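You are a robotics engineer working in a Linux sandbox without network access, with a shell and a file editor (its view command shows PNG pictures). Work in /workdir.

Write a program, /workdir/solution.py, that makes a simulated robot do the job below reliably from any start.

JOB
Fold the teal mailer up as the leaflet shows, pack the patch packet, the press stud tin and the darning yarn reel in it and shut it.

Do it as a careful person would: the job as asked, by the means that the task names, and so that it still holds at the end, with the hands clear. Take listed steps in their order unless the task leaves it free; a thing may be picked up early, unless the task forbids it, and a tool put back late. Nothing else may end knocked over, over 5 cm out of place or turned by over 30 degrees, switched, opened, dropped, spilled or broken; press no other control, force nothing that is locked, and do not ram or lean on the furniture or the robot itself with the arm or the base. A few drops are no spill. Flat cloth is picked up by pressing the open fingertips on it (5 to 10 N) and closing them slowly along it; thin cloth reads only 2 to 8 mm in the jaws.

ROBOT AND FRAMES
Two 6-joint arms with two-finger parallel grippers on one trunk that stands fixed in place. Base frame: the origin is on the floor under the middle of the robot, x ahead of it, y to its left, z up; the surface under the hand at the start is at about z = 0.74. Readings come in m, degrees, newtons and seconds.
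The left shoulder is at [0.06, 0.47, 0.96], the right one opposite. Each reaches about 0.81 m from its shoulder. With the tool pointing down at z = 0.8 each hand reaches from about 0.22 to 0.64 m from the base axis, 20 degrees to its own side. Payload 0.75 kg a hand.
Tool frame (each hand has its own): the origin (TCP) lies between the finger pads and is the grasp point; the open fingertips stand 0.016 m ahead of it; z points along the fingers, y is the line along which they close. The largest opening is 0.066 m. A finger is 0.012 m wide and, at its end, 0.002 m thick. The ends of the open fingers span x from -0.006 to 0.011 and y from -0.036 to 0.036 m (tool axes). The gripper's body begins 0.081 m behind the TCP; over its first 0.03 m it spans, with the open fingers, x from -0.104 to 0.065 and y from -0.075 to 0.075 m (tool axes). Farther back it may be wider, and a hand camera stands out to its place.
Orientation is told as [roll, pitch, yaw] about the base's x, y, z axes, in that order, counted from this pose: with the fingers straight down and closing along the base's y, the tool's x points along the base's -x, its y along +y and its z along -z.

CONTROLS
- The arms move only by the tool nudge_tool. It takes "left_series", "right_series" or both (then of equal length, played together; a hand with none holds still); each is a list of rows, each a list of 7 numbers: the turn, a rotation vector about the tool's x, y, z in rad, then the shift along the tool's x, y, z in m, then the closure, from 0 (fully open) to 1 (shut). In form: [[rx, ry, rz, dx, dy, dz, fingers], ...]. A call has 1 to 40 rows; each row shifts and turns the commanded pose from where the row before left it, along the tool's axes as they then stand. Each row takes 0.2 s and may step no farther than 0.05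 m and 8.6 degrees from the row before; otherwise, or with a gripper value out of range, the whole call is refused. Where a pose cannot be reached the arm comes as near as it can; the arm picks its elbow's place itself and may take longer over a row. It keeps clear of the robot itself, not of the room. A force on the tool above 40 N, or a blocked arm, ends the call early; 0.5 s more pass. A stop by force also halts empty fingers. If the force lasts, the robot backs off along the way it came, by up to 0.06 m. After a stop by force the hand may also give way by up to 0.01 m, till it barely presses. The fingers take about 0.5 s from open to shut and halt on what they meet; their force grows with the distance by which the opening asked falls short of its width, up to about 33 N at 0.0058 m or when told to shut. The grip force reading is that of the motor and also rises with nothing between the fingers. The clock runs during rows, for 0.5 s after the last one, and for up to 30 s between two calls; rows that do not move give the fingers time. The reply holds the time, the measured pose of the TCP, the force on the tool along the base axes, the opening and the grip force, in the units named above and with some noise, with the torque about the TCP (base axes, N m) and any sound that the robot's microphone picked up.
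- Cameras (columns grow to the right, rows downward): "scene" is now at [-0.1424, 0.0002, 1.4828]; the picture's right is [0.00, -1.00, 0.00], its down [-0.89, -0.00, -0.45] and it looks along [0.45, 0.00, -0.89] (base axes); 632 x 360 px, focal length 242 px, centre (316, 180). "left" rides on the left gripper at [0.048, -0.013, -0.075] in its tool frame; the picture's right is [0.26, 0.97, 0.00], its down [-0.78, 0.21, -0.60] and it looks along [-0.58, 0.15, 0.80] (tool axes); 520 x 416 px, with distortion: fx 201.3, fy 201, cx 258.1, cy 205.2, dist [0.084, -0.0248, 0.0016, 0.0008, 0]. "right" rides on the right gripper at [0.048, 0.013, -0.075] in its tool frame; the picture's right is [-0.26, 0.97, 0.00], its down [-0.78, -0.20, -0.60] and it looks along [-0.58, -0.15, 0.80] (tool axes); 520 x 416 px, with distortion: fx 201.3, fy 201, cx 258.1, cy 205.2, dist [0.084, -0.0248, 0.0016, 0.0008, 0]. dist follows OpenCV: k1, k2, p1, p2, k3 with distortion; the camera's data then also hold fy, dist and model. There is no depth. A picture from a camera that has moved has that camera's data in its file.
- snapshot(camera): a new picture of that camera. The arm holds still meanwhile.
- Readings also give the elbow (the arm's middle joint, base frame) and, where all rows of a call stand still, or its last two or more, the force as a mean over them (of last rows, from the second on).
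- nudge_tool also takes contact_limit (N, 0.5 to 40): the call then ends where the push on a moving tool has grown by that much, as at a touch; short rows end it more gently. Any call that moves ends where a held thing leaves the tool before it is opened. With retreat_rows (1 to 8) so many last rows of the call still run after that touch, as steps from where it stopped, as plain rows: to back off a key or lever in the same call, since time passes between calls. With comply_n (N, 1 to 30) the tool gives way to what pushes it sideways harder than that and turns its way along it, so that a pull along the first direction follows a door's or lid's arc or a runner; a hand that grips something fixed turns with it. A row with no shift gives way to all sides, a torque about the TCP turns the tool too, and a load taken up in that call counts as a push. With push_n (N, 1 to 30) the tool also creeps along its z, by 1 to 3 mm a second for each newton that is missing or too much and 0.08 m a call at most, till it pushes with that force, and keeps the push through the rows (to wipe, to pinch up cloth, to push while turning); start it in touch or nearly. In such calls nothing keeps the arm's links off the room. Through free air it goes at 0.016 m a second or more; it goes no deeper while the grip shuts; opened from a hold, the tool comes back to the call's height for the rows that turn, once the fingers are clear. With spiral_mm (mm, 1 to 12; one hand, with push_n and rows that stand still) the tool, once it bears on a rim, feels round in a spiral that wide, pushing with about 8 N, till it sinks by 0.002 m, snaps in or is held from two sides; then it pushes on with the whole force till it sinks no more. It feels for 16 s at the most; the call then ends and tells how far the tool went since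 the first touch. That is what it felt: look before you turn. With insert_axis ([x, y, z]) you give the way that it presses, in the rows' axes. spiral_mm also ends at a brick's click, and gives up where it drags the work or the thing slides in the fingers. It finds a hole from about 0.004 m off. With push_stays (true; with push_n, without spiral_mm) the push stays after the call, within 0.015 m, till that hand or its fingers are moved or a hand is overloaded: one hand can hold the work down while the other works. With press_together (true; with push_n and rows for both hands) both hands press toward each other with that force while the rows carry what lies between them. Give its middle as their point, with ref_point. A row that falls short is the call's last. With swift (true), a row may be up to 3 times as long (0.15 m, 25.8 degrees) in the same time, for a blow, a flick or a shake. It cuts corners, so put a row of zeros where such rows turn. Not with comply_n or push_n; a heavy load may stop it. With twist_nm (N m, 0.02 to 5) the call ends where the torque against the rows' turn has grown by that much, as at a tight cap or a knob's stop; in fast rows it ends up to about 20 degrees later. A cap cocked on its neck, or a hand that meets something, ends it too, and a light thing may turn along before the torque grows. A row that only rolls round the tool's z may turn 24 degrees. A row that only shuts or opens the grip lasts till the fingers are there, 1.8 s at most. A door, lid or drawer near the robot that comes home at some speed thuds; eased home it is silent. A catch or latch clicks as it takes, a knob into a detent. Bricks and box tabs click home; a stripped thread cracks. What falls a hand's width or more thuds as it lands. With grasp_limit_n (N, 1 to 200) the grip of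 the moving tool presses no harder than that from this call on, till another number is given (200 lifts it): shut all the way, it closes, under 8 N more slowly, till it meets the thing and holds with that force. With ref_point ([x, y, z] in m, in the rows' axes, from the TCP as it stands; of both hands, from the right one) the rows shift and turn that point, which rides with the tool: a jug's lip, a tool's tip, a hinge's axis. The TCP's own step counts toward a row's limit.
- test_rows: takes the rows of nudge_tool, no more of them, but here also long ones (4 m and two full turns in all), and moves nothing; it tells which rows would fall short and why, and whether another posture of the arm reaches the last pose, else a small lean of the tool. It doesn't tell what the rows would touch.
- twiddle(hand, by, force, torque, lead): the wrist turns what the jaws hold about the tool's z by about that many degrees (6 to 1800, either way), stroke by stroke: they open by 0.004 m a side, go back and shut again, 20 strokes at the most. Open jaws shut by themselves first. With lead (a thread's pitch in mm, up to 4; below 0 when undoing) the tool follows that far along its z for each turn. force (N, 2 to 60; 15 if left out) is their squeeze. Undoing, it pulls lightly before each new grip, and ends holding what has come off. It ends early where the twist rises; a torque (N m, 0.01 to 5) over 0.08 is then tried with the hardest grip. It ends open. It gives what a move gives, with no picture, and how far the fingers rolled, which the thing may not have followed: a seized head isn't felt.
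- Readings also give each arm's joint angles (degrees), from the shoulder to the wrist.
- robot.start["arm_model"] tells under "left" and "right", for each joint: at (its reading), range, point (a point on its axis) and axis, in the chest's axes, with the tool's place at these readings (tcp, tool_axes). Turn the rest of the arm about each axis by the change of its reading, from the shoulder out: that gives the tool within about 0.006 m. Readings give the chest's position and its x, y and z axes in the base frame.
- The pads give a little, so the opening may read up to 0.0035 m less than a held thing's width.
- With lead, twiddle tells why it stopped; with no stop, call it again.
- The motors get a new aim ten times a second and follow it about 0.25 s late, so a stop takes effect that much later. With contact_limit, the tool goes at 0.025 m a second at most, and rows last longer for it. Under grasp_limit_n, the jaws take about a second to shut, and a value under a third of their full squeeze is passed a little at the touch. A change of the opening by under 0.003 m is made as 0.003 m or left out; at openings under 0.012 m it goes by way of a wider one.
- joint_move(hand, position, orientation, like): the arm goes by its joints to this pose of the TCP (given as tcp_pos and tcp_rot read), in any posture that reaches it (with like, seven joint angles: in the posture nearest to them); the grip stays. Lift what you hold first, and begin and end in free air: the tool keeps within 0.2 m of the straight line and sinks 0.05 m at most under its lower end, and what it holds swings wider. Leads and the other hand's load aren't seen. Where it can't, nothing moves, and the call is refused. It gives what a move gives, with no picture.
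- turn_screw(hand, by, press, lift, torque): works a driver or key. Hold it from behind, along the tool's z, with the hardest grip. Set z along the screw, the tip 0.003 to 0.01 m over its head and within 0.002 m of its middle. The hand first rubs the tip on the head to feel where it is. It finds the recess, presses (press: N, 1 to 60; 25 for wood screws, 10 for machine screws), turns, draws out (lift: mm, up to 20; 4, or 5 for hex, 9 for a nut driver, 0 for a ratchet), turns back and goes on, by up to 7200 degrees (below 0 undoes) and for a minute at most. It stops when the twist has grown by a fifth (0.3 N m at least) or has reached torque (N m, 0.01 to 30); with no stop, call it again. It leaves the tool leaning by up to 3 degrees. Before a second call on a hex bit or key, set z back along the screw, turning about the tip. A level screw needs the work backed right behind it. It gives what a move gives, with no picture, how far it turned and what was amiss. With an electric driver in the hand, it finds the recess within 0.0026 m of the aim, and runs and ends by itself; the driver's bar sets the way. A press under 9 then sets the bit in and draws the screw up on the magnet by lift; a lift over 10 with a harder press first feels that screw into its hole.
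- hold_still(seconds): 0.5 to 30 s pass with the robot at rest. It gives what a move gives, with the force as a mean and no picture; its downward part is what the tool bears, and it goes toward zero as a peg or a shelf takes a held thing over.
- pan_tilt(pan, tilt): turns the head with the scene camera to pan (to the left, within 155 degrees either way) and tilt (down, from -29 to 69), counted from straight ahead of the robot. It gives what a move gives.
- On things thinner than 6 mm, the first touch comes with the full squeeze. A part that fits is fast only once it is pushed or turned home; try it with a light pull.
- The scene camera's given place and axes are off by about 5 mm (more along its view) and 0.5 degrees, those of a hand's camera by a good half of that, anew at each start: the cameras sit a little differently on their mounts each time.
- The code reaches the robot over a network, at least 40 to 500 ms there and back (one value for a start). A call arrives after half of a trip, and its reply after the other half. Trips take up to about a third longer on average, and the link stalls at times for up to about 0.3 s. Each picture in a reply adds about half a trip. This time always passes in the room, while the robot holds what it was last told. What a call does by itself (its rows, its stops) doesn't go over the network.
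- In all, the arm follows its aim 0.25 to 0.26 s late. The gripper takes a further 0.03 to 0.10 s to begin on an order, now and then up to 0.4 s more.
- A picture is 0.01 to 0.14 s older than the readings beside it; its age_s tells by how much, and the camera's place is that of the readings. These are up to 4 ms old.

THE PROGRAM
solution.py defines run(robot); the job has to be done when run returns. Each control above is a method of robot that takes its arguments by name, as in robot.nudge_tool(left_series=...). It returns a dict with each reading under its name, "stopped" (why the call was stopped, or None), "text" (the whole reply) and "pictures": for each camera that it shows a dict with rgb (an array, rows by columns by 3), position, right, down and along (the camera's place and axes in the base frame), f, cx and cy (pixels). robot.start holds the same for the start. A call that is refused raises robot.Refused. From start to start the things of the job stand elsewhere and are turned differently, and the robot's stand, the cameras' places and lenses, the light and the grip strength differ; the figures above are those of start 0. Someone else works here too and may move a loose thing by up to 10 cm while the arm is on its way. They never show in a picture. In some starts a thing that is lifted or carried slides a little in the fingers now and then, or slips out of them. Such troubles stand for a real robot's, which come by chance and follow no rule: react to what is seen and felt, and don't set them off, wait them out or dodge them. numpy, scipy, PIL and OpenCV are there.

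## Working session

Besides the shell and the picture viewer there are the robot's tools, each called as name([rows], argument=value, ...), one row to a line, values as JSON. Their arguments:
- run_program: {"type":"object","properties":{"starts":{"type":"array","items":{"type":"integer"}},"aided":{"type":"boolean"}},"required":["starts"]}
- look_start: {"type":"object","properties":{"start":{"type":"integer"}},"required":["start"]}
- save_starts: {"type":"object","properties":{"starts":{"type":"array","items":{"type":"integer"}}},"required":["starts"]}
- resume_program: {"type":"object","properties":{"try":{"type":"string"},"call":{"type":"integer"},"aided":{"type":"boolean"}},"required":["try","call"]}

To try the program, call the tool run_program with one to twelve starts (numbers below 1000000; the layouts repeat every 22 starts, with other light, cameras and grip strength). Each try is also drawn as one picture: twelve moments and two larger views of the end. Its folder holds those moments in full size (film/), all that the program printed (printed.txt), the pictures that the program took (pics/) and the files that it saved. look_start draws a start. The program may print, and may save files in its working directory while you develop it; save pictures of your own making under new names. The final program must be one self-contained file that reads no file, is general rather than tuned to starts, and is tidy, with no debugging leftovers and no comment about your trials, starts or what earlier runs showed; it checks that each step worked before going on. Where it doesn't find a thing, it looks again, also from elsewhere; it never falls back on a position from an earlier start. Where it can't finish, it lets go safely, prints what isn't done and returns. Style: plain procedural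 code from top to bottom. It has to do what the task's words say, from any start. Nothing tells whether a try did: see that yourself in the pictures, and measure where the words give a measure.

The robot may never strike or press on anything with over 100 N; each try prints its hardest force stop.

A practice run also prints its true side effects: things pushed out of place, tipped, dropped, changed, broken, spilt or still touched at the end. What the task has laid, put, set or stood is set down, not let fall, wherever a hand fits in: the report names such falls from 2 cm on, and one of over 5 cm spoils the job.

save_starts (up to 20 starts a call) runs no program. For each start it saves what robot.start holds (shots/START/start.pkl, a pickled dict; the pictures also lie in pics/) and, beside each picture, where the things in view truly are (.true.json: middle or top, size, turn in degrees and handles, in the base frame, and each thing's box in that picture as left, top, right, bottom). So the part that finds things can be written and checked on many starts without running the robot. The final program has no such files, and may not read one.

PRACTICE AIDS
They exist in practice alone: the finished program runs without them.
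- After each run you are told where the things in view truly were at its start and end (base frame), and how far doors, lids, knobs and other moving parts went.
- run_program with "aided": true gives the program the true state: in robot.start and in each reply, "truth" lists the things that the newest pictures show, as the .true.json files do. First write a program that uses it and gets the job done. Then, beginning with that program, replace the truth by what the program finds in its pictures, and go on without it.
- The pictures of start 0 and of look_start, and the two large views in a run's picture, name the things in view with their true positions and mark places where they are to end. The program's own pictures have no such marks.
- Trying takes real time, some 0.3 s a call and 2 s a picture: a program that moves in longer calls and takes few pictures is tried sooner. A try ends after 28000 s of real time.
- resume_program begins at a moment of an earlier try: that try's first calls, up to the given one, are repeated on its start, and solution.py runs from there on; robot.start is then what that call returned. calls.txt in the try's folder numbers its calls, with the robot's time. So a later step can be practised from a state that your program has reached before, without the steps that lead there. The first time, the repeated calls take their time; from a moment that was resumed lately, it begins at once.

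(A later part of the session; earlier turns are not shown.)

```bash
cd /workdir && cat d2/h_steps.py
```

```text
# ---------------------------------------------------------------- gripping the mailer

HOME = 378


def lid_grip(s):
    return "lid", vec(64 * s, 154, MID), tool((s * cos(20), sin(20), 0), (0, -1, 0))


def wall_grip(s, lean=37, x=25):
    return "front", vec(x * s, -76, MID), tool((s * sin(lean), -cos(lean), 0), (s, 0, 0))


def pinch(grips, distance, opening, via=None):
    """Each hand comes to its grip along its fingers, looks from close by and takes the card."""
    move({s: [*(via or {}).get(s, ()), backed(on(*grip), distance, gap=opening, wrist=1)] for s, grip in grips.items()})
    for _ in range(3):
        expected = {s: on(*grip)["p"] for s, grip in grips.items()}
        look(*grips)
        if all(np.linalg.norm(on(*grip)["p"] - expected[s]) < 12 for s, grip in grips.items()):
            break
        move({s: [backed(on(*grip), distance)] for s, grip in grips.items()})
    move({s: [backed(on(*grip), 0.6 * distance), on(*grip)] for s, grip in grips.items()})
    settle(*grips, within=3, tries=1)
    move({s: [dict(gap=0, rows=4), dict(rows=2)] for s in grips})
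    require(all(1 < gap(s) < 5 for s in grips), "the fingers missed the card")
    S["hold"].update(grips)
    S["widths"].update(dict.fromkeys(grips, 2))
    S["fresh"].update(grips)
    look(*grips)


def let_go(hands, distance, opening):
    for s in hands:
        del S["hold"][s], S["widths"][s]
    move({s: [dict(gap=opening, rows=3, push=NO_PUSH), {}, backed(S["aim"][s], distance, gap=opening, push=NO_PUSH)] for s in hands})


def bent(angles, doubt=4):
    S["box"] = dict(S["box"], **angles)
    S["doubt"].update(dict.fromkeys(angles, doubt))


# ---------------------------------------------------------------- front and back walls

EAR_NOTCH, WING_NOTCH = ((155, 71), (145.5, 61)), ((126, 120), (103.5, 115.5))


def slide_to(y):
    """Two fingertips in the blank's notches push it until it lies square in the middle, at this distance."""
    def at(s, point, z, box, **more):
        return on("base", (s * point[0], point[1], z), tool((0.2 * s, -0.2, 1), (s, 1, 0)), box=box, **more)

    place = lambda: vec(*S["box"]["p"][:2], yaw_of(S["box"]))
    missing = lambda: vec(0, y, 0) - place()
    for _ in range(6):
        look()
        if (abs(missing()) < (12, 3.5, 2.2)).all():
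            return
        onward = {s: (at(s, (145, 0), 0, flat_box(0, y))["p"] - at(s, (145, 0), 0, S["box"])["p"]) @ S["box"]["R"][:, 1] for s in HAND}
        landing, seat = ({s: (WING_NOTCH if onward[s] > 0 else EAR_NOTCH)[i] for s in HAND} for i in (0, 1))
        move({s: [at(s, landing[s], 45, S["box"], gap=0, wrist=1)] for s in HAND})
        expected = missing()
        look(LEFT, RIGHT)
        if abs(missing() - expected).max() > 6:
            continue
        ahead = place()
        box = flat_box(*ahead)
        move({s: [at(s, landing[s], 8, box)] for s in HAND})
        settle(LEFT, RIGHT, within=3, tries=1)
        move({s: [at(s, landing[s], 0, box, rows=2), at(s, landing[s], 0, box, rows=2, push=-2.5 * UP), at(s, seat[s], 0, box, rows=3)] for s in HAND})
        for gain in (0.95, 0.8, 0.8, 0.8, 0.8):
            way = [flat_box(*(ahead + u * gain * missing())) for u in np.linspace(0.2, 1, 5)]
            ahead = ahead + gain * missing()
            move({s: [*(at(s, seat[s], 0, box) for box in way), {}] for s in HAND}, step=8)
            lag = np.mean([S["aim"][s]["p"] - tip_pose(s)[0] for s in HAND], 0)
            S["box"] = flat_box(*(ahead - lag * (1, 1, 0)))
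            look(LEFT, RIGHT)
            dev_note("tips", [(S["box"]["R"].T @ (tip_pose(s)[0] - S["box"]["p"])).round(1) for s in HAND], [(tip_pose(s)[0] - S["aim"][s]["p"]).round() for s in HAND])
            if (abs(missing()) < (8, 2, 1.3)).all() or abs(ahead - place()).max() > 30:
                break
        clear = {s: tip_pose(s)[0] + 4 * unit(at(s, landing[s], 0, S["box"])["p"] - at(s, seat[s], 0, S["box"])["p"]) for s in HAND}
        move({s: [dict(p=clear[s], rows=2), dict(p=clear[s] + 6 * UP, rows=2, push=NO_PUSH), dict(p=clear[s] + (60 * s, 0, 110))] for s in HAND})
    require(False, "the mailer does not come to lie square")


def take_by_lid():
    """The right hand presses the front wall down over the table's edge, so the lid rises for the left hand."""
    slide_to(TABLE_EDGE + 68)
    flat = S["box"]
    R = tool((0.3, 0.42, 1), (0, 1, 0))
    press = lambda z, **more: on("base", (35, -103, z), R, box=flat, **more)
    raised = lambda a: tipped(flat, (0, TABLE_EDGE - flat["p"][1], 0), (a, 0, 0))
    ready = backed(on(*lid_grip(LEFT), box=raised(28)), 90, gap=66, wrist=1)
    move({RIGHT: [on("base", (110, 20, 100)), on("base", (60, -40, 100), R, wrist=1), press(25)],
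          LEFT: [on("base", (-150, 60, 150)), ready]})
    settle(RIGHT)
    move({RIGHT: [press(4, rows=3), press(-12, rows=5)]})
    S["box"] = raised(28)
    look(LEFT, others=[raised(a) for a in range(0, 46, 3)])
    require(S["box"]["p"][2] > 22, "the lid did not rise")
    pinch({LEFT: lid_grip(LEFT)}, 70, 66)
    move({RIGHT: [press(10, rows=3), on("base", (45, -95, 50), box=flat), on("base", (130, -60, 190), box=flat), parked(RIGHT)]})


def pitched(y, z, a, x=0, **angles):
    return shaped(p=vec(x, y, z), R=rx(-a), **angles)


def take_by_front():
    """The left hand lifts the blank by its lid and holds the front wall out for the right hand."""
    follow(tipped(pitched(HOME, 0, 0), (0, -110, 0), (22, 0, 0), (-10, -70, 34)), pitched(325, 145, 0, -30), pitched(345, 200, 25, -30))
    bent({name: S["box"][name] for name in ("front", "back", "lid")}, 3)
    grip = wall_grip(RIGHT, 21, 64)
    pinch({RIGHT: grip}, 70, 66, via={RIGHT: [dict(on(*grip), p=vec(170, 250, 320), wrist=1)]})


def raise_walls():
    """The hands on the lid and on the front wall fold the back wall far over, so that it stays upright."""
    follow(pitched(360, 160, 32, -20, front=6, back=50, lid=0), pitched(HOME, 110, 46, front=12, back=120))
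    settle(LEFT, RIGHT, within=3, tries=1)
    follow(pitched(HOME, 110, 46, front=12, back=149))
    dev_peek()
    for _ in range(3):
        settle(LEFT, RIGHT, within=2, tries=2)
        dev_peek()
    wait(4)
    dev_peek()
    follow(pitched(HOME, 80, 25, front=40, back=95), pitched(HOME, 25, 5, front=80, back=90), pitched(HOME, 6, 0, front=89, back=90))
    settle(LEFT, RIGHT, within=3, tries=2)
    bent({side(s, "back ear"): -5 for s in HAND}, 5)
    look(LEFT, RIGHT)
    for s in HAND:
        note_hold(s)
    follow(shaped(p=vec(0, HOME, 1), R=EYE, front=92, back=90, lid=0))
    let_go([LEFT], 80, 60)
    look(LEFT)
    require(S["box"]["back"] > 78, "the back wall does not stay up")


def square_up():
    """The hand on the front wall stands it upright and sets the mailer down level."""
    level = shaped(p=vec(0, HOME, 1), R=EYE, front=91)
    follow(dict(level, p=vec(0, HOME, 5)), level)
    settle(*S["hold"], within=2.5, tries=1)
    look()


def swap(s):
    """The free hand s takes the front wall and the other lets it go."""
    grip = wall_grip(s)
    pinch({s: grip}, 60, 36, via={s: [backed(on(*grip), 110, wrist=1)]})
    let_go([-s], 70, 30)
    move({-s: [on("base", (-200 * s, -60, 170))]})
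    square_up()


# ---------------------------------------------------------------- ears and side walls

def finger(point, R, opening, other, **more):
    """A goal that puts one fingertip at a point of the mailer, with the second finger toward the side given."""
    half = R[:, 1] * np.sign(R[:, 1] @ other) * opening / 2
    return on("base", vec(*point) + half, R, gap=opening, **more)


def fold_ear(s, wall):
    """Pushes an ear round its crease with one finger and squeezes it toward its wall."""
    f = 1 if wall == "back" else -1
    name = side(s, wall + " ear")
    R = tool((s * sin(61), -0.06 * f, cos(61)), (0, -0.04, -1))
    at = lambda x, y, opening, **more: finger((s * x, f * y, 33), R, opening, (0, f, 0), **more)
    ready = at(122, 80, 40)
    move({s: [dict(ready, p=ready["p"] + vec(70 * s, 0, 45), wrist=1), ready]})
    move({s: [at(124, 56, 40), at(120, 38, 40), at(108, 26, 40), at(92, 20, 44), at(75, 22, 42), at(62, 30, 32), at(58, 42, 15)]}, step=12)
    wait(3.5)
    dev_peek()
    loose = at(66, 28, 34)["p"]
    move({s: [at(66, 28, 34), dict(p=loose + vec(22 * s, 0, 36)), dict(p=loose + vec(110 * s, 0, 55))]})
    bent({name: 93}, 6)
    look(s, others=[shaped(**{name: a}) for a in range(-20, 75, 10)])
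    require(78 < S["box"][name] < 112, "the %s does not stay folded" % name)


def leaning(s, a):
    """Tool axes for the work on a side wall: leaning outward by a, and back from the lid when nearly upright."""
    return ry(s * a) @ rx(np.interp(a, (0, 10, 30), (28, 14, 0))) @ tool((0, 0, 1), (0, -1, 0))


def roll_wall(s):
    """Gets a finger under a side panel, curls it over the ears and squeezes it down inside."""
    level = dict(S["box"])
    rolled = dict(tipped(level, (-93.3 * s, 0, 0), (0, -14 * s, 0)), **{side(-s, "outer"): level[side(-s, "outer")] or 14})
    at = lambda x, z, a, opening, **more: finger((s * x, np.interp(z, (30, 80), (2, -12)), z), leaning(s, a), opening, (s, 0, 0), **more)
    ready, under = at(250, 50, 55, 0, wrist=1), at(185, 38, 55, 0)
    arc = [at(165, 62, 48, 0), at(135, 80, 30, 0), at(102, 84, 10, 20), at(78, 73, 0, 36), at(68, 62, 0, 40), at(63, 45, 0, 42), at(62, 18, 0, 40)]
    move({s: [dict(ready, p=ready["p"] + 60 * UP)]})
    follow(rolled)
    move({s: [ready, under]})
    dev_peek()
    follow(level)
    move({s: arc}, step=12)
    dev_peek()
    move({s: [at(68, 22, 0, 32, rows=2), at(76, 27, 0, 21, rows=3), at(82, 32, 0, 13, rows=3), at(86.5, 35, 0, 7, rows=3), dict(rows=2)]})
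    squeezed = gap(s)
    dev_note("gap", squeezed)
    dev_peek()
    bent({side(s, "outer"): 90, side(s, "top"): 80, side(s, "inner"): 100}, 2)
    move({s: [at(84, 28, 0, 12, rows=3), at(76, 28, 0, 28, rows=2), at(76, 80, 0, 28), at(85, 85, 20, 0)]})
    look(s)
    require(5 < squeezed < 12, "the %s inner wall did not come down" % HAND[s])


def lock_wall(s):
    """Presses on the rolled wall's inner ridge until its tabs click into their slots."""
    press = lambda z, **more: on("base", (68 * s, 0, z), leaning(s, 52), gap=0, **more)
    S["heard"] = ""
    move({s: [press(70), press(57, rows=2), press(57, push=-16 * UP, rows=4), dict(rows=2)]})
    dev_peek()
    move({s: [press(60, push=NO_PUSH, rows=2), on("base", (110 * s, 0, 110))]})
    dev_note("click", "click" in S["heard"])
    bent({side(s, "outer"): 90, side(s, "top"): 84, side(s, "inner"): 95, side(s, "front ear"): 90, side(s, "back ear"): 90}, 0.5)
    bent({"front": 89, "back": 89}, 1.5)
    look(s)


# ---------------------------------------------------------------- the things

PACKER = {PACKET: LEFT, TIN: RIGHT, REEL: RIGHT}
BERTH = {PACKET: (-41, 6), TIN: (38, 19), REEL: (5, -19)}
HAND_SHAPE = np.array([(0, y, z) for y, z in ((36, 0), (-36, 0), (42, -25), (-42, -25), (70, -110), (-70, -110), (0, -200))]
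                      + [(-100, 0, -120), (-50, 0, -120), (55, 0, -100)], float)


def grip_of(name):
    """The tool's axes and the fingertips' height for a thing in the tray; the hand leans away from the nearer wall."""
    return rx(19 + 0.42 * BERTH[name][1]) @ tool((0, 0, 1), (0, 1, 0)), SIZE[name][2] / 2 - 2


def radius_of(name):
    return np.hypot(*SIZE[name][:2]) if name == PACKET else SIZE[name][0]


def obstacles_for(name):
    """Points on the mailer's raised parts and on the other things."""
    points = [p0 + RIM[RIM_PANEL == k] @ R0.T for k, (p0, R0) in enumerate(frames(S["box"]).values())]
    for other, thing in S["things"].items():
        if other != name:
            points.append([thing["p"] + rz(a) @ vec(radius_of(other), 0, SIZE[other][2]) for a in range(0, 360, 30)])
    points = np.vstack(points)
    return points[points[:, 2] > 10]


def ease(s, p, R, obstacles):
    """How far a pose is from the arm's limits and from obstacles."""
    q = postures(s, p, R)[0]
    reach = 605 - np.linalg.norm(p - WRIST * R[:, 2] - shoulder(s))
    hand = p + HAND_SHAPE @ R.T
    room = np.linalg.norm(hand[:, None] - obstacles, axis=2).min(initial=100)
    off_robot = min(np.maximum(hand[:, 1] - 205, hand[:, 2] - 135).min(), np.linalg.norm((hand - shoulder(s))[:, :2], axis=1).min() - 150)
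    return min(*(JOINT_HIGH - q), *(q - JOINT_LOW), q[4] - 12, reach / 3, room / 2 - 4, off_robot / 2)


def pick_up(name):
    s, width = PACKER[name], 2 * SIZE[name][1]
    R, z = grip_of(name)
    over = lambda thing, yaw, up, **more: dict(more, p=thing["p"] + (z + up) * UP, R=rz(yaw) @ R)
    for _ in range(5):
        thing, obstacles = find(name), obstacles_for(name)
        yaws = thing["yaw"] + vec(-90, 90) if name == PACKET else np.arange(-165, 181, 15)
        yaw = max(yaws, key=lambda a: min(20, *(ease(s, **over(thing, a, up), obstacles=obstacles) for up in (0, 100))) - abs(a) / 100)
        aslant = dict(p=thing["p"] + rz(yaw) @ vec(0, 55, z + 35))
        move({s: [dict(p=vec(300 * s, thing["p"][1], 150), R=rz(yaw) @ R, gap=66, wrist=1), over(thing, yaw, 90), aslant, {}]})
        near = thing if dev_dry() else find_in(snap(s), name, thing["p"], (30, 30))
        if near:
            yaw += wrap(near["yaw"] - thing["yaw"], 180) * (name == PACKET)
            move({s: [over(near, yaw, 30), over(near, yaw, 0, rows=3)]})
            settle(s, within=2, tries=1)
            move({s: [dict(gap=0, rows=5), dict(rows=2)]}, grasp_limit_n=10)
            dev_note(name, "gap", round(gap(s), 1), "yaw", yaw)
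            dev_peek()
            if dev_dry() or abs(gap(s) + 1.3 - width) < 4:
                S["widths"][s] = width
                return
        move({s: [dict(gap=66, rows=3), *outward(s, 100), parked(s)]}, grasp_limit_n=200)
    require(False, "the %s could not be picked up" % name)


def outward(s, lift):
    """Goals that lift a hand and take it to its side, where it is free to turn."""
    x, y, z = S["aim"][s]["p"]
    return [dict(p=vec(x, y, z + lift)), dict(p=vec(s * max(s * x, 300), y, z + lift))]


def set_down(s, way_in, way_out):
    move({s: [*way_in[:-1], dict(way_in[-1], rows=4), dict(rows=2)]})
    dev_peek()
    move({s: [dict(gap=S["widths"].pop(s) + 6, rows=4), *way_out]}, grasp_limit_n=200)


def in_the_way(p, radius):
    """Whether a thing there would be met by the blank on its way to the table's edge, or by the later work."""
    if abs(p[0]) < (265 if p[1] < HOME + 90 + radius else 150) + radius:
        return True
    for u in np.linspace(0, 1, 6):
        rim = RIM @ rz(u * yaw_of(S["box"])).T + u * S["box"]["p"] + (1 - u) * vec(0, TABLE_EDGE + 68, 0)
        if np.linalg.norm((rim - p)[:, :2], axis=1).min() < radius + 22:
            return True
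    return False


def set_aside(name):
    """Takes a thing, just clear of the table, to the nearest free spot that it can get to in a straight line."""
    s = PACKER[name]
    pick_up(name)
    here, R = S["aim"][s]["p"], S["aim"][s]["R"]
    obstacles = obstacles_for(name)
    spots = sorted((vec(x * s, y, here[2]) for x in range(200, 420, 10) for y in range(280, 600, 10)), key=lambda p: np.linalg.norm(p - here))
    merit = lambda p: min(ease(s, here + u * (p - here), R, obstacles) + 8 * (1 - u) for u in (0.25, 0.5, 0.75, 1))
    apart = lambda p: np.linalg.norm((obstacles - p)[:, :2], axis=1).min(initial=100) > radius_of(name) + 25
    free = [p for p in spots if apart(p) and not in_the_way(p, radius_of(name) + 10)]
    spot = max(free[:60], key=lambda p: min(merit(p), 10) - np.linalg.norm(p - here) / 20)
    set_down(s, [dict(p=here + 10 * UP), dict(p=spot + 10 * UP), dict(p=spot)], [dict(p=spot + 70 * UP), parked(s)])
    S["things"][name]["p"] = spot * (1, 1, 0)


def make_room():
    for name in PACKER:
        find(name)
    for name in PACKER:
        if in_the_way(S["things"][name]["p"], radius_of(name)):
            set_aside(name)


def pack(name):
    s, (x, y) = PACKER[name], BERTH[name]
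    R, z = grip_of(name)
    pick_up(name)
    put = lambda up, dy=0: on("base", (x, y + dy, CARD + z + up), R)
    move({s: [*outward(s, 55), on("base", (290 * s, 0, z + 55), R, wrist=1), on("base", (190 * s, -20, z + 75), R)]})
    look(s)
    set_down(s, [on("base", (170 * s, -20, z + 85), R), put(80, -20), put(25, -3), put(0)], [put(30, -3), put(85, -20), on("base", (290 * s, -20, 140))])
    del S["things"][name]
    look(s)


# ---------------------------------------------------------------- the lid

def crease_wings():
    """Both hands pinch the lid's wings and bend them inward, first together, then each far over."""
    grips = {s: (side(s, "wing"), vec(107 * s, 176, MID), tool((s * cos(65), sin(65), 0), (s, 0, 0))) for s in HAND}
    pinch(grips, 60, 40)
    wings = lambda left, right: shaped(**{"left wing": left, "right wing": right})
    for shape in (wings(55, 55), wings(106, 55), wings(55, 106)):
        follow(shape, push={s: (-2 * s, 0, 0) for s in HAND})
        wait(2.5)
        dev_peek()
    follow(wings(62, 62))
    let_go(HAND, 50, 16)
    bent({side(s, "wing"): 58 for s in HAND}, 8)
    look(LEFT, RIGHT)


def squeeze_wings():
    """With one finger behind the lid, the other folds each wing nearly flat, so that it stays square."""
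    def at(s, angle, opening, d=34, **more):
        point = vec(s * (82.5 + d * cos(angle)), 175, MID + d * sin(angle) - opening / 2)
        return on("lid", point, tool((s * cos(8), sin(8), 0), (0, -1, 0)), gap=opening, **more)

    move({s: [backed(at(s, 50, 54), 45, wrist=1), at(s, 50, 54), at(s, 70, 54, rows=2), at(s, 90, 54, rows=2), at(s, 110, 50, rows=2),
              at(s, 130, 38, rows=2)] for s in HAND})
    dev_peek()
    move({s: [at(s, 145, 24, 36, rows=2), at(s, 160, 14, 36, rows=2)] for s in HAND})
    wait(3.5)
    dev_peek()
    move({s: [at(s, 135, 34, rows=2), at(s, 95, 48, rows=2), backed(at(s, 90, 48), 60)] for s in HAND})
    bent({side(s, "wing"): 95 for s in HAND}, 6)
    look(LEFT, RIGHT)
    require(all(S["box"][side(s, "wing")] > 82 for s in HAND), "the wings do not stay folded")


def backstop(x, y, z, **more):
    return on("base", (x, y, z), tool((0.72, 0.45, 0.53), (0.2, -0.3, -1)), gap=0, **more)


def crease_tuck():
    """The right hand backs the tray while the left pinches the tuck flap and bends it."""
    move({RIGHT: [backstop(170, 85, 110, wrist=1), backstop(34, 72, 50), backstop(34, 59, 50, rows=2)]})
    grip = "tuck", vec(30, 250, MID), tool((-cos(68), sin(68), 0), (-1, 0, 0))
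    pinch({LEFT: grip}, 40, 40, via={LEFT: [on("base", (-170, 40, 220)), backed(on(*grip), 50, gap=40, wrist=1)]})
    follow(shaped(lid=6, tuck=30), shaped(lid=4, tuck=70), shaped(lid=1, tuck=99), push={LEFT: (0, 0, -2)})
    wait(3)
    dev_peek()
    follow(shaped(lid=10, tuck=60))
    let_go([LEFT], 45, 24)
    bent({"tuck": 58, "lid": 8}, 6)
    look(LEFT, RIGHT)


def on_tuck(lid, angle, opening, d=27, **more):
    """A goal with one fingertip on the tuck flap, bent to this angle, and the other behind the lid."""
    R = rx(-14) @ rz(np.interp(lid, (15, 40), (20, -4))) @ tool((0, 1, 0), (-1, 0, 0))
    first = vec(15, 216.4 + d * cos(angle), MID + d * sin(angle))
    return on("lid", first - R[:, 1] * np.sign(R[2, 1]) * opening / 2, R, box=shaped(lid=lid), gap=opening, **more)


def tuck_in():
    """Holds the tuck flap bent inward and swings the lid down until the flap is behind the front wall."""
    lid, start = S["box"]["lid"], S["box"]["tuck"] - 12
    move({LEFT: [backed(on_tuck(lid, start, 50), 30, wrist=1), on_tuck(lid, start, 50), on_tuck(lid + 3, 75, 50, rows=2),
                 on_tuck(15, 100, 42, rows=3), on_tuck(20, 114, 31, rows=3)]})
    settle(LEFT)
    dev_peek()
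    for lids in ((30, 40, 50), (58,), (69,)):
        move({LEFT: [on_tuck(lid, 116, 30, rows=2) for lid in lids]})
        settle(LEFT)
        dev_peek()


def press_lid():
    """Eases the lid on with the outer finger, then presses it home with both."""
    R = rx(38) @ tool((0, 0, 1), (-1, 0, 0))

    def at(lid, r, h, opening, **more):
        outer = on("lid", (15, 111.8 + r, -h), box=shaped(lid=lid))["p"]
        return dict(more, R=R, gap=opening, p=outer + R[:, 1] * np.sign(-R[1, 1]) * opening / 2)

    move({LEFT: [at(70, 90, 0, 50, rows=3), at(80, 90, 0, 50, rows=2), at(80, 90, 25, 50), at(80, 90, 25, 0, rows=3)]})
    dev_peek()
    move({LEFT: [at(80, 92, 0, 0), at(92, 92, 0, 0, rows=4, push=-5 * UP)]})
    wait(4)
    dev_peek()
    move({LEFT: [at(90, 92, 60, 0, push=NO_PUSH), parked(LEFT)], RIGHT: [on("base", (50, 75, 48)), on("base", (190, 80, 110)), parked(RIGHT)]})
    bent({"lid": 90, "tuck": 90, "left wing": 90, "right wing": 90})
    look(others=[shaped(lid=a) for a in range(0, 85, 6)])
    require(S["box"]["lid"] > 84, "the lid does not stay shut")
```

```bash
cd /workdir && cat d2/e_see.py d2/f_find.py
```

```text
# ---------------------------------------------------------------- seeing

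def make_rim():
    """Points along the panels' outlines with their panel, outward direction and kind, and a map of the panels."""
    names = list(PANELS)
    labels = np.full((600, 600), -1, np.int32)
    points, outward, owner = [], [], []
    for k, name in enumerate(names):
        outline = np.array(PANELS[name][3], float)
        cv2.fillPoly(labels, [np.round(outline + 300).astype(np.int32)], k)
        for a, b in zip(outline, np.roll(outline, -1, 0)):
            length = np.linalg.norm(b - a)
            count = int(length / 5)
            for u in (np.arange(count) + 1) / (count + 1):
                points.append([*(a + (b - a) * u), MID])
                outward.append([(b - a)[1] / length, (a - b)[0] / length, 0])
                owner.append(k)
    points, outward = np.array(points), np.array(outward)
    beyond = np.round(points + 1.2 * outward + 300).astype(int)
    neighbour = labels[beyond[:, 1], beyond[:, 0]]
    joined = lambda a, b: b >= 0 and (PANELS[names[a]][0] == names[b] or PANELS[names[b]][0] == names[a])
    return points, outward, np.array(owner), np.array([not joined(a, b) for a, b in zip(owner, neighbour)]), labels


def carried_by(name):
    return [name] + carried_by(PANELS[name][0]) if name != "base" else []


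RIM, RIM_OUT, RIM_PANEL, RIM_CUT, PANEL_MAP = make_rim()
MOVED_BY = np.array([[crease in carried_by(name) for crease in CREASES] for name in PANELS])


def make_view(s, picture):
    """A picture with what is needed to place it; s is a hand or the scene camera."""
    rgb = cv2.GaussianBlur(picture["rgb"].astype(np.float32), (0, 0), 0.6)
    axes = Rotation.from_matrix(TO_TABLE @ np.column_stack([picture[k] for k in ("right", "down", "along")])).as_matrix()
    view = dict(s=s, rgb=rgb, bright=np.percentile(rgb.max(2), 90), place=to_table(picture["position"]), axes=axes,
                f=vec(picture["f"], picture.get("fy", picture["f"])), centre=vec(picture["cx"], picture["cy"]),
                dist=vec(*picture.get("dist", (0, 0, 0, 0, 0))))
    if s != SCENE:
        p, R = pose_read(s)
        view.update(q=motor_joints(s), place=R.T @ (view["place"] - p), axes=R.T @ axes)
    return placed(view)


def placed(view):
    """The view with the camera's true place c and axes R, by the calibration."""
    s = view["s"]
    p, R = (view["place"], view["axes"]) if s == SCENE else true_pose(s, view["q"])
    c, axes = (p, R) if s == SCENE else (p + R @ view["place"], R @ view["axes"])
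    return dict(view, pivot=p, c=c + axes @ S["mount"][s][:3], R=axes @ turn(S["mount"][s][3:]))


def project(view, points):
    local = (points - view["c"]) @ view["R"]
    x, y = (local[..., i] / np.maximum(local[..., 2], 1) for i in (0, 1))
    k1, k2, p1, p2, k3 = view["dist"]
    r = np.minimum(x * x + y * y, 3)
    gain = 1 + r * (k1 + r * (k2 + r * k3))
    return np.stack([x * gain + 2 * p1 * x * y + p2 * (r + 2 * x * x), y * gain + p1 * (r + 2 * y * y) + 2 * p2 * x * y], -1) * view["f"] + view["centre"]


def colours(view, pixels):
    """The colours at a two-dimensional array of places; black outside the picture."""
    return cv2.remap(view["rgb"], pixels.astype(np.float32), None, cv2.INTER_LINEAR)


def tealness(rgb):
    return (rgb[..., 1] - rgb[..., 0]) / (rgb[..., 1] + rgb[..., 0] + 30)


def background(view, rgb):
    """Where a colour is neither the mailer's face nor the dark robot."""
    level = rgb.max(-1) / view["bright"]
    return (tealness(rgb) < 0.1) & ((level > 0.7) | ((level > 0.35) & (rgb[..., 0] > 1.3 * rgb[..., 2])))


def first_hit(c, points, placed_panels, skip):
    """How far beyond each point (below 0: before it) the ray from c first meets a panel other than its own."""
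    nearest = np.full(len(points), np.inf)
    length = np.linalg.norm(points - c, axis=1)
    for k, (p0, R0) in enumerate(placed_panels):
        start, way = (c - p0) @ R0, (points - c) @ R0
        t = (MID - start[2]) / (way[:, 2] + 1e-9)
        x, y = np.clip(start[:2] + t[:, None] * way[:, :2] + 300.5, 0, 599).astype(int).T
        nearest = np.where((PANEL_MAP[y, x] == k) & (t > 0) & (skip != k), np.minimum(nearest, (t - 1) * length), nearest)
    return nearest


def outline_in(view, box):
    """The rim points where teal should end in a view: panel, place, pixel, normal and pixels per mm of motion."""
    panels = list(frames(box).values())
    p0, R0 = (np.array([panel[i] for panel in panels])[RIM_PANEL] for i in (0, 1))
    points, out = p0 + np.einsum("nij,nj->ni", R0, RIM), np.einsum("nij,nj->ni", R0, RIM_OUT)
    ray = points - view["c"]
    distance = np.linalg.norm(ray, axis=1)
    ray /= distance[:, None]
    facing = -(ray * R0[:, :, 2]).sum(1)
    across = np.cross(np.cross(R0[:, :, 2], out), ray) * -np.sign(facing)[:, None]
    slant = np.linalg.norm(across, axis=1)
    across /= slant[:, None] + 1e-9
    points = points + MID * np.where(RIM_CUT[:, None], R0[:, :, 2] * np.sign(facing)[:, None], across)
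    pixels = project(view, points)
    scale = view["f"][0] / distance
    keep = ((ray @ view["R"][:, 2] > 0.5) & (slant > 0.3) & (abs(facing) * scale > 0.06)
            & ((pixels > 4) & (pixels < vec(*view["rgb"].shape[1::-1]) - 5)).all(1))
    points, pixels, across, panel, scale = points[keep], pixels[keep], across[keep], RIM_PANEL[keep], scale[keep]
    cut_face = (RIM_CUT * -CARD * (ray * out).sum(1))[keep] * scale
    free = np.isinf(first_hit(view["c"], points + across * (1 + 2 / scale)[:, None], panels, panel))
    keep = (first_hit(view["c"], points, panels, panel) > -4) & (free | (cut_face > 1.5))
    points, pixels, across = points[keep], pixels[keep], across[keep]
    slopes = np.stack([project(view, points + 0.1 * axis) - pixels for axis in EYE], -1) / 0.1
    along = np.einsum("nij,nj->ni", slopes, np.cross(across, points - view["c"]))
    normal = along[:, ::-1] * (-1, 1) / np.linalg.norm(along, axis=1)[:, None]
    gain = np.einsum("ni,nij->nj", normal, slopes)
    sign = np.sign((gain * across).sum(1))[:, None]
    return panel[keep], points, pixels, normal * sign, gain * sign


def teal_ends(view, pixels, normals, reach):
    """How many pixels along its normal from each pixel the nearest end of the teal is; nan where there is none."""
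    if not len(pixels):
        return np.zeros(0)
    count = int(2 * reach.max()) + 5
    steps = np.arange(-count, count + 1) / 2
    rgb = colours(view, pixels[:, None] + normals[:, None] * steps[:, None])
    green = rgb[..., 1] - rgb[..., 0]
    fall = green[:, :-2] - green[:, 2:]
    before, peak, after = fall[:, 2:-4], fall[:, 3:-3], fall[:, 4:-2]
    found = (peak > 4) & (peak >= before) & (peak > after) & (tealness(rgb[:, :-8]) > 0.14) & background(view, rgb[:, 8:])
    offsets = steps[4:-4] + 0.25 * (after - before) / np.maximum(2 * peak - before - after, 1e-3)
    offsets = np.where(found & (abs(offsets) < reach[:, None]), offsets, np.inf)
    best = offsets[np.arange(len(pixels)), abs(offsets).argmin(1)]
    return np.where(np.isinf(best), np.nan, best)


def twists(points, axes):
    """The motions, as columns of turn and shift, that one degree about each axis makes."""
    return np.radians(np.hstack([axes, np.cross(points, axes)])).T


def free_motions(point, axes=EYE):
    return np.hstack([np.vstack([0 * EYE, axes]), twists(point, axes.T)])


def box_motions(box):
    """The motions of each panel for a change of the box's place, turn and creases."""
    panels = frames(box)
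    hinges = [(panels[name][0] + panels[name][1] @ vec(*PANELS[name][1], MID), panels[name][1] @ vec(*PANELS[name][2], 0)) for name in CREASES]
    motions = np.hstack([free_motions(box["p"]), twists(*map(np.array, zip(*hinges)))])
    return motions * np.hstack([np.ones((len(PANELS), 6)), MOVED_BY])[:, None]


def changed(box, x):
    return dict({name: box[name] + a for name, a in zip(CREASES, x[6:])}, p=box["p"] + x[:3], R=turn(x[3:6]) @ box["R"])


def shifted(view, x):
    """The view with its camera moved, and turned about the fingertips or the head."""
    return dict(view, c=view["pivot"] + turn(x[3:]) @ (view["c"] - view["pivot"]) + x[:3], R=turn(x[3:]) @ view["R"])


def edge_rows(view, box, motions, cov):
    """Finds the outline in a view. motions tells how each unknown moves each panel against the camera."""
    panel, points, pixels, normals, gain = outline_in(view, box)
    J = np.einsum("ni,nik->nk", np.hstack([np.cross(points, gain), gain]), motions[panel])
    noise = np.hypot(0.25, 0.4 * np.linalg.norm(gain, axis=1))
    spread = np.sqrt(((J @ cov) * J).sum(1) + noise ** 2)
    offsets = teal_ends(view, pixels, normals, np.clip(2.5 * spread, 2, 50))
    seen = np.isfinite(offsets)
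    return J[seen] / noise[seen, None], offsets[seen] / noise[seen], (spread / noise)[seen]


def robust_step(rows, J0, r0):
    """The change that fits the edge rows best, given the plain rows J0 x = r0, and its covariance."""
    J, r, spread = (np.concatenate(part) for part in zip(*rows))
    x = np.zeros(J.shape[1])
    for narrow in (1, 0.8, 0.6, 0.5):
        weight = 0.15 / (1 + ((r - J @ x) / np.maximum(narrow * spread, 1.5)) ** 2) ** 2
        cov = np.linalg.inv((J.T * weight) @ J + J0.T @ J0)
        x = cov @ ((J.T * weight) @ r + J0.T @ r0)
    return x, cov, (abs(r - J @ x) < 2).sum()


def fit_box(views, guess, doubt, slack, holds):
    """Fits the mailer's place and creases to views. doubt: how far each may be from the guess; slack: each camera."""
    count = len(doubt)
    sigma = np.concatenate([doubt, *slack])
    x, cov = np.zeros(len(sigma)), np.diag(sigma ** 2)
    for _ in range(12):
        box = changed(guess, x[:count])
        motions = np.pad(box_motions(box), ((0, 0), (0, 0), (0, len(x) - count)))
        J0, r0, rows = [np.diag(1 / sigma)], [-x / sigma], []
        for i, view in enumerate(views):
            own, relative = slice(count + 6 * i, count + 6 * i + 6), motions.copy()
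            relative[:, :, own] = -free_motions(view["pivot"])
            rows.append(edge_rows(shifted(view, x[own]), box, relative, cov))
        for (panel, point, axes), (p, R), play_in_grip in holds:
            held = on(panel, point, axes, box=box)
            motion, local = motions[list(PANELS).index(panel)], frames(box)[panel][1].T
            J0.append(np.vstack([local @ (motion[3:] + np.cross(motion[:3].T, held["p"]).T), local @ np.degrees(motion[:3])]) / play_in_grip[:, None])
            r0.append(np.concatenate([local @ (p - held["p"]), local @ turn_of(R @ held["R"].T)]) / play_in_grip)
        step, sure, support = robust_step(rows, np.vstack(J0), np.concatenate(r0))
        x, cov = x + step, 0.5 * cov + 0.5 * sure
    return changed(guess, x[:count]), np.sqrt(np.diag(sure))[:count], support


def fit_cameras(views, guess):
    """Fits the errors of both arms and of the cameras' mounts, and the flat blank's place, to views of that blank."""
    sigma = np.concatenate([(6, 6, 0.2, 0.03, 0.03, 2), (3, 3, 4.5, 0.3, 0.3, 0.3)]
                           + [(1.7, 1.7, 3, 0.2, 0.2, 0.2, 1.2, 0.6, 0.6, 3, 1.5, 2, 3, 3, 1.2, 0.2, 0.2, 0.01)] * 2)
    first = {SCENE: 6, LEFT: 12, RIGHT: 30}
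    x, cov = np.zeros(len(sigma)), np.diag(sigma ** 2)
    for _ in range(18):
        for s, i in first.items():
            S["mount"][s] = x[i:i + 6]
            if s != SCENE:
                S["arm"][s] = x[i + 6:i + 18]
        box, rows = dict(guess, p=guess["p"] + x[:3], R=turn(x[3:6]) @ guess["R"]), []
        for view in map(placed, views):
            s, motions = view["s"], np.zeros((6, len(x)))
            own = [free_motions(view["c"], view["R"])]
            if s != SCENE:
                own += [twists(*chain(s, view["q"] + S["arm"][s][:6])[2:]), free_motions(shoulder(s))]
            motions[:, :6] = free_motions(box["p"])
            motions[:, first[s]:first[s] + 6 * len(own)] = -np.hstack(own)
            rows.append(edge_rows(view, box, np.broadcast_to(motions, (len(PANELS), 6, len(x))), cov))
        step, sure, support = robust_step(rows, np.diag(1 / sigma), -x / sigma)
        x, cov = x + step, 0.55 * cov + 0.45 * sure
    return box, [(abs(r) < 2).mean() if len(r) > 20 else 0 for _, r, _ in rows]


def evidence(view):
    """For each pixel: 1 on teal, -1 where there is surely no mailer, 0 on the dark robot."""
    if "evidence" not in view:
        view["evidence"] = ((tealness(view["rgb"]) > 0.14) * 1.0 - background(view, view["rgb"])).astype(np.float32)
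    return view["evidence"]


def silhouette(view, box):
    mask = np.zeros(view["rgb"].shape[:2], np.float32)
    for k, (p0, R0) in enumerate(frames(box).values()):
        pixels = project(view, p0 + RIM[RIM_PANEL == k] @ R0.T)
        cv2.fillPoly(mask, [np.clip(8 * pixels, -2e4, 2e4).astype(np.int32)], 1, shift=3)
    return mask


def cover(view, box):
    """The share of teal in what shows of the place where the box is thought to be."""
    seen = silhouette(view, box) * evidence(view)
    return (seen > 0).sum() / (abs(seen).sum() + 30)


def on_level(view, pixel, z):
    """The point at height z that a pixel of the scene camera shows."""
    ray = view["R"] @ vec(*(pixel - view["centre"]) / view["f"], 1)
    return view["c"] + ray * (z - view["c"][2]) / ray[2]


def locate(view, box):
    """Seeks the mailer, in its present shape, all over the near part of the table in a scene view."""
    middle = box["p"] + vec(0, 0, 0.4 * max(p[2] + R[2] @ vec(*np.mean(PANELS[name][3], 0), 0) for name, (p, R) in frames(box).items()))
    teal = np.pad(evidence(view), 50)
    for turns in (np.arange(-60, 61, 6), np.arange(-9, 10, 1.5)):
        tries = []
        for yaw in turns:
            turned = dict(box, R=rz(yaw) @ box["R"])
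            _, score, _, at = cv2.minMaxLoc(cv2.matchTemplate(teal, silhouette(view, turned), cv2.TM_CCORR))
            tries.append((score, on_level(view, project(view, middle) + at - 50, middle[2]) - middle, turned))
        _, shift, box = max(tries, key=lambda t: t[0])
        box, middle = dict(box, p=box["p"] + shift), middle + shift
    return box


def likeness(view, box):
    """The teal area, less the background's, in square mm, within the box's silhouette."""
    return (silhouette(view, box) * evidence(view)).sum() * (np.linalg.norm(box["p"] - view["c"]) / view["f"][0]) ** 2


def likeliest(views, boxes, guess):
    """The box that suits the views best; the guess stands unless another is clearly better."""
    return max([guess, *boxes], key=lambda box: sum(likeness(view, box) for view in views) + 200 * (box is guess))


# The things to pack: half length, half width and height. Their colours are told against the wood's.
PACKET, TIN, REEL = "patch packet", "press stud tin", "darning yarn reel"
SIZE = {PACKET: (35, 22, 18), TIN: (24, 24, 20), REEL: (17, 17, 30)}
TINT = {name: vec(*t) for name, t in dict(paper=(0, -0.2, -0.3), blue=(-0.3, -0.55, -0.7), grey=(-0.3, -0.12, -0.18), cream=(0.15, -0.1, -0.17),
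                                          red=(-0.6, 0.6, -0.08), flange=(0, 0.04, -0.06), hole=(-1, 0.05, 0), yarn=(-0.7, 0.1, 0.65)).items()}
TINT_WEIGHT = vec(0.3, 1.5, 1)
LEAST_SCORE = {PACKET: 0.68, TIN: 0.5, REEL: 0.62}


def tints(view):
    """Brightness, redness and yellowness of each pixel against the wood's; zero on the robot and the mailer."""
    def tint(rgb):
        logs = np.log(rgb + 12)
        return np.stack([logs.mean(-1), logs[..., 0] - logs[..., 1], logs[..., 1] - logs[..., 2]], -1)
    rgb = view["rgb"]
    X, Y = np.meshgrid(np.arange(-500, 501, 10.0), np.arange(240, 660, 10.0))
    table = colours(view, project(view, np.stack([X, Y, 0 * X], -1)))
    wood = tint(table[background(view, table)])
    teal = cv2.dilate(((tealness(rgb) > 0.05) & (rgb[..., 2] < 1.12 * rgb[..., 1])).astype(np.uint8), np.ones((3, 3)))
    shown = np.clip((rgb.max(2) / view["bright"] - 0.3) / 0.15, 0, 1) * (1 - teal)
    return ((tint(rgb) - (np.median(wood, 0) if len(wood) else 0)) * TINT_WEIGHT * shown[..., None]).astype(np.float32)


def portrait(name, yaw, lean, step):
    """How a thing looks when a picture is laid on the level of its top; lean is the shift for each mm of depth."""
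    length, width, height = SIZE[name]
    grid = np.stack(np.meshgrid(*[np.arange(-56, 57, step)] * 2), -1)
    picture = np.zeros((*grid.shape[:2], 3), np.float32)
    for depth in np.linspace(height, 0, 11):
        x, y = np.moveaxis((grid - lean * depth) @ rz(yaw)[:2, :2], -1, 0)
        r = np.hypot(x, y)
        if name == PACKET:
            inside = (abs(x) < length) & (abs(y) < width)
            parts = [(inside, "grey")] if depth else [(inside, "paper"), (inside & (y < -9.3), "blue")]
        elif name == TIN:
            parts = [(r < width, "red" if depth < 9 else "grey"), (r < (0 if depth else 21.3), "cream")]
        else:
            parts = [(r < 15.5, "yarn")] if 3 <= depth < 28 else [(r < width, "flange"), (r < 2.6, "hole")]
        for where, colour in parts:
            picture[where] = TINT[colour] * TINT_WEIGHT
    return picture


def match(view, tint, name, centre, reach, step, yaws):
    """The score, place and turn of the best likeness to a thing within reach of a centre."""
    top = vec(*centre[:2], centre[2] + SIZE[name][2])
    X, Y = np.meshgrid(*(np.arange(-r - 56, r + 57, step) for r in reach))
    points = top + np.stack([X, Y, 0 * X], -1)
    patch = cv2.remap(tint, project(view, points).astype(np.float32), None, cv2.INTER_LINEAR)
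    below = view["c"][1] + (points[..., 1] - view["c"][1]) * view["c"][2] / max(view["c"][2] - top[2], 30)
    patch[(below < TABLE_EDGE + 8) | (below > 690)] = 0
    ray = view["c"] - top
    tries = []
    for yaw in yaws if name == PACKET else [0]:
        picture = portrait(name, yaw, ray[:2] / max(ray[2], 30), step)
        window = cv2.dilate(picture.any(2).astype(np.float32), np.ones((2 * int(6 / step) + 1,) * 2))
        picture = cv2.GaussianBlur(picture, (0, 0), 0.9 * np.linalg.norm(ray) / view["f"][0] / step)
        energy = (picture ** 2).sum()
        there = np.maximum(cv2.matchTemplate((patch ** 2).sum(2), window, cv2.TM_CCORR), 0)
        _, score, _, at = cv2.minMaxLoc(cv2.matchTemplate(patch, picture, cv2.TM_CCORR) / np.sqrt(energy * (there + 0.1 * energy)))
        tries.append((score, centre + vec(*(step * vec(*at) - reach), 0), yaw))
    return max(tries, key=lambda t: t[0])


def find_in(view, name, centre, reach):
    """A thing's place and turn in a view, or None."""
    tint = tints(view)
    _, p, yaw = match(view, tint, name, centre, reach, 2, np.arange(0, 360, 15))
    score, p, yaw = match(view, tint, name, p, (10, 10), 1, yaw + np.arange(-12, 13, 2))
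    dev_note("find", name, view["s"], round(score, 2), p, yaw)
    return dict(p=p, yaw=wrap(yaw, 180)) if score > LEAST_SCORE[name] - 0.12 * (max(reach) < 50) else None
```

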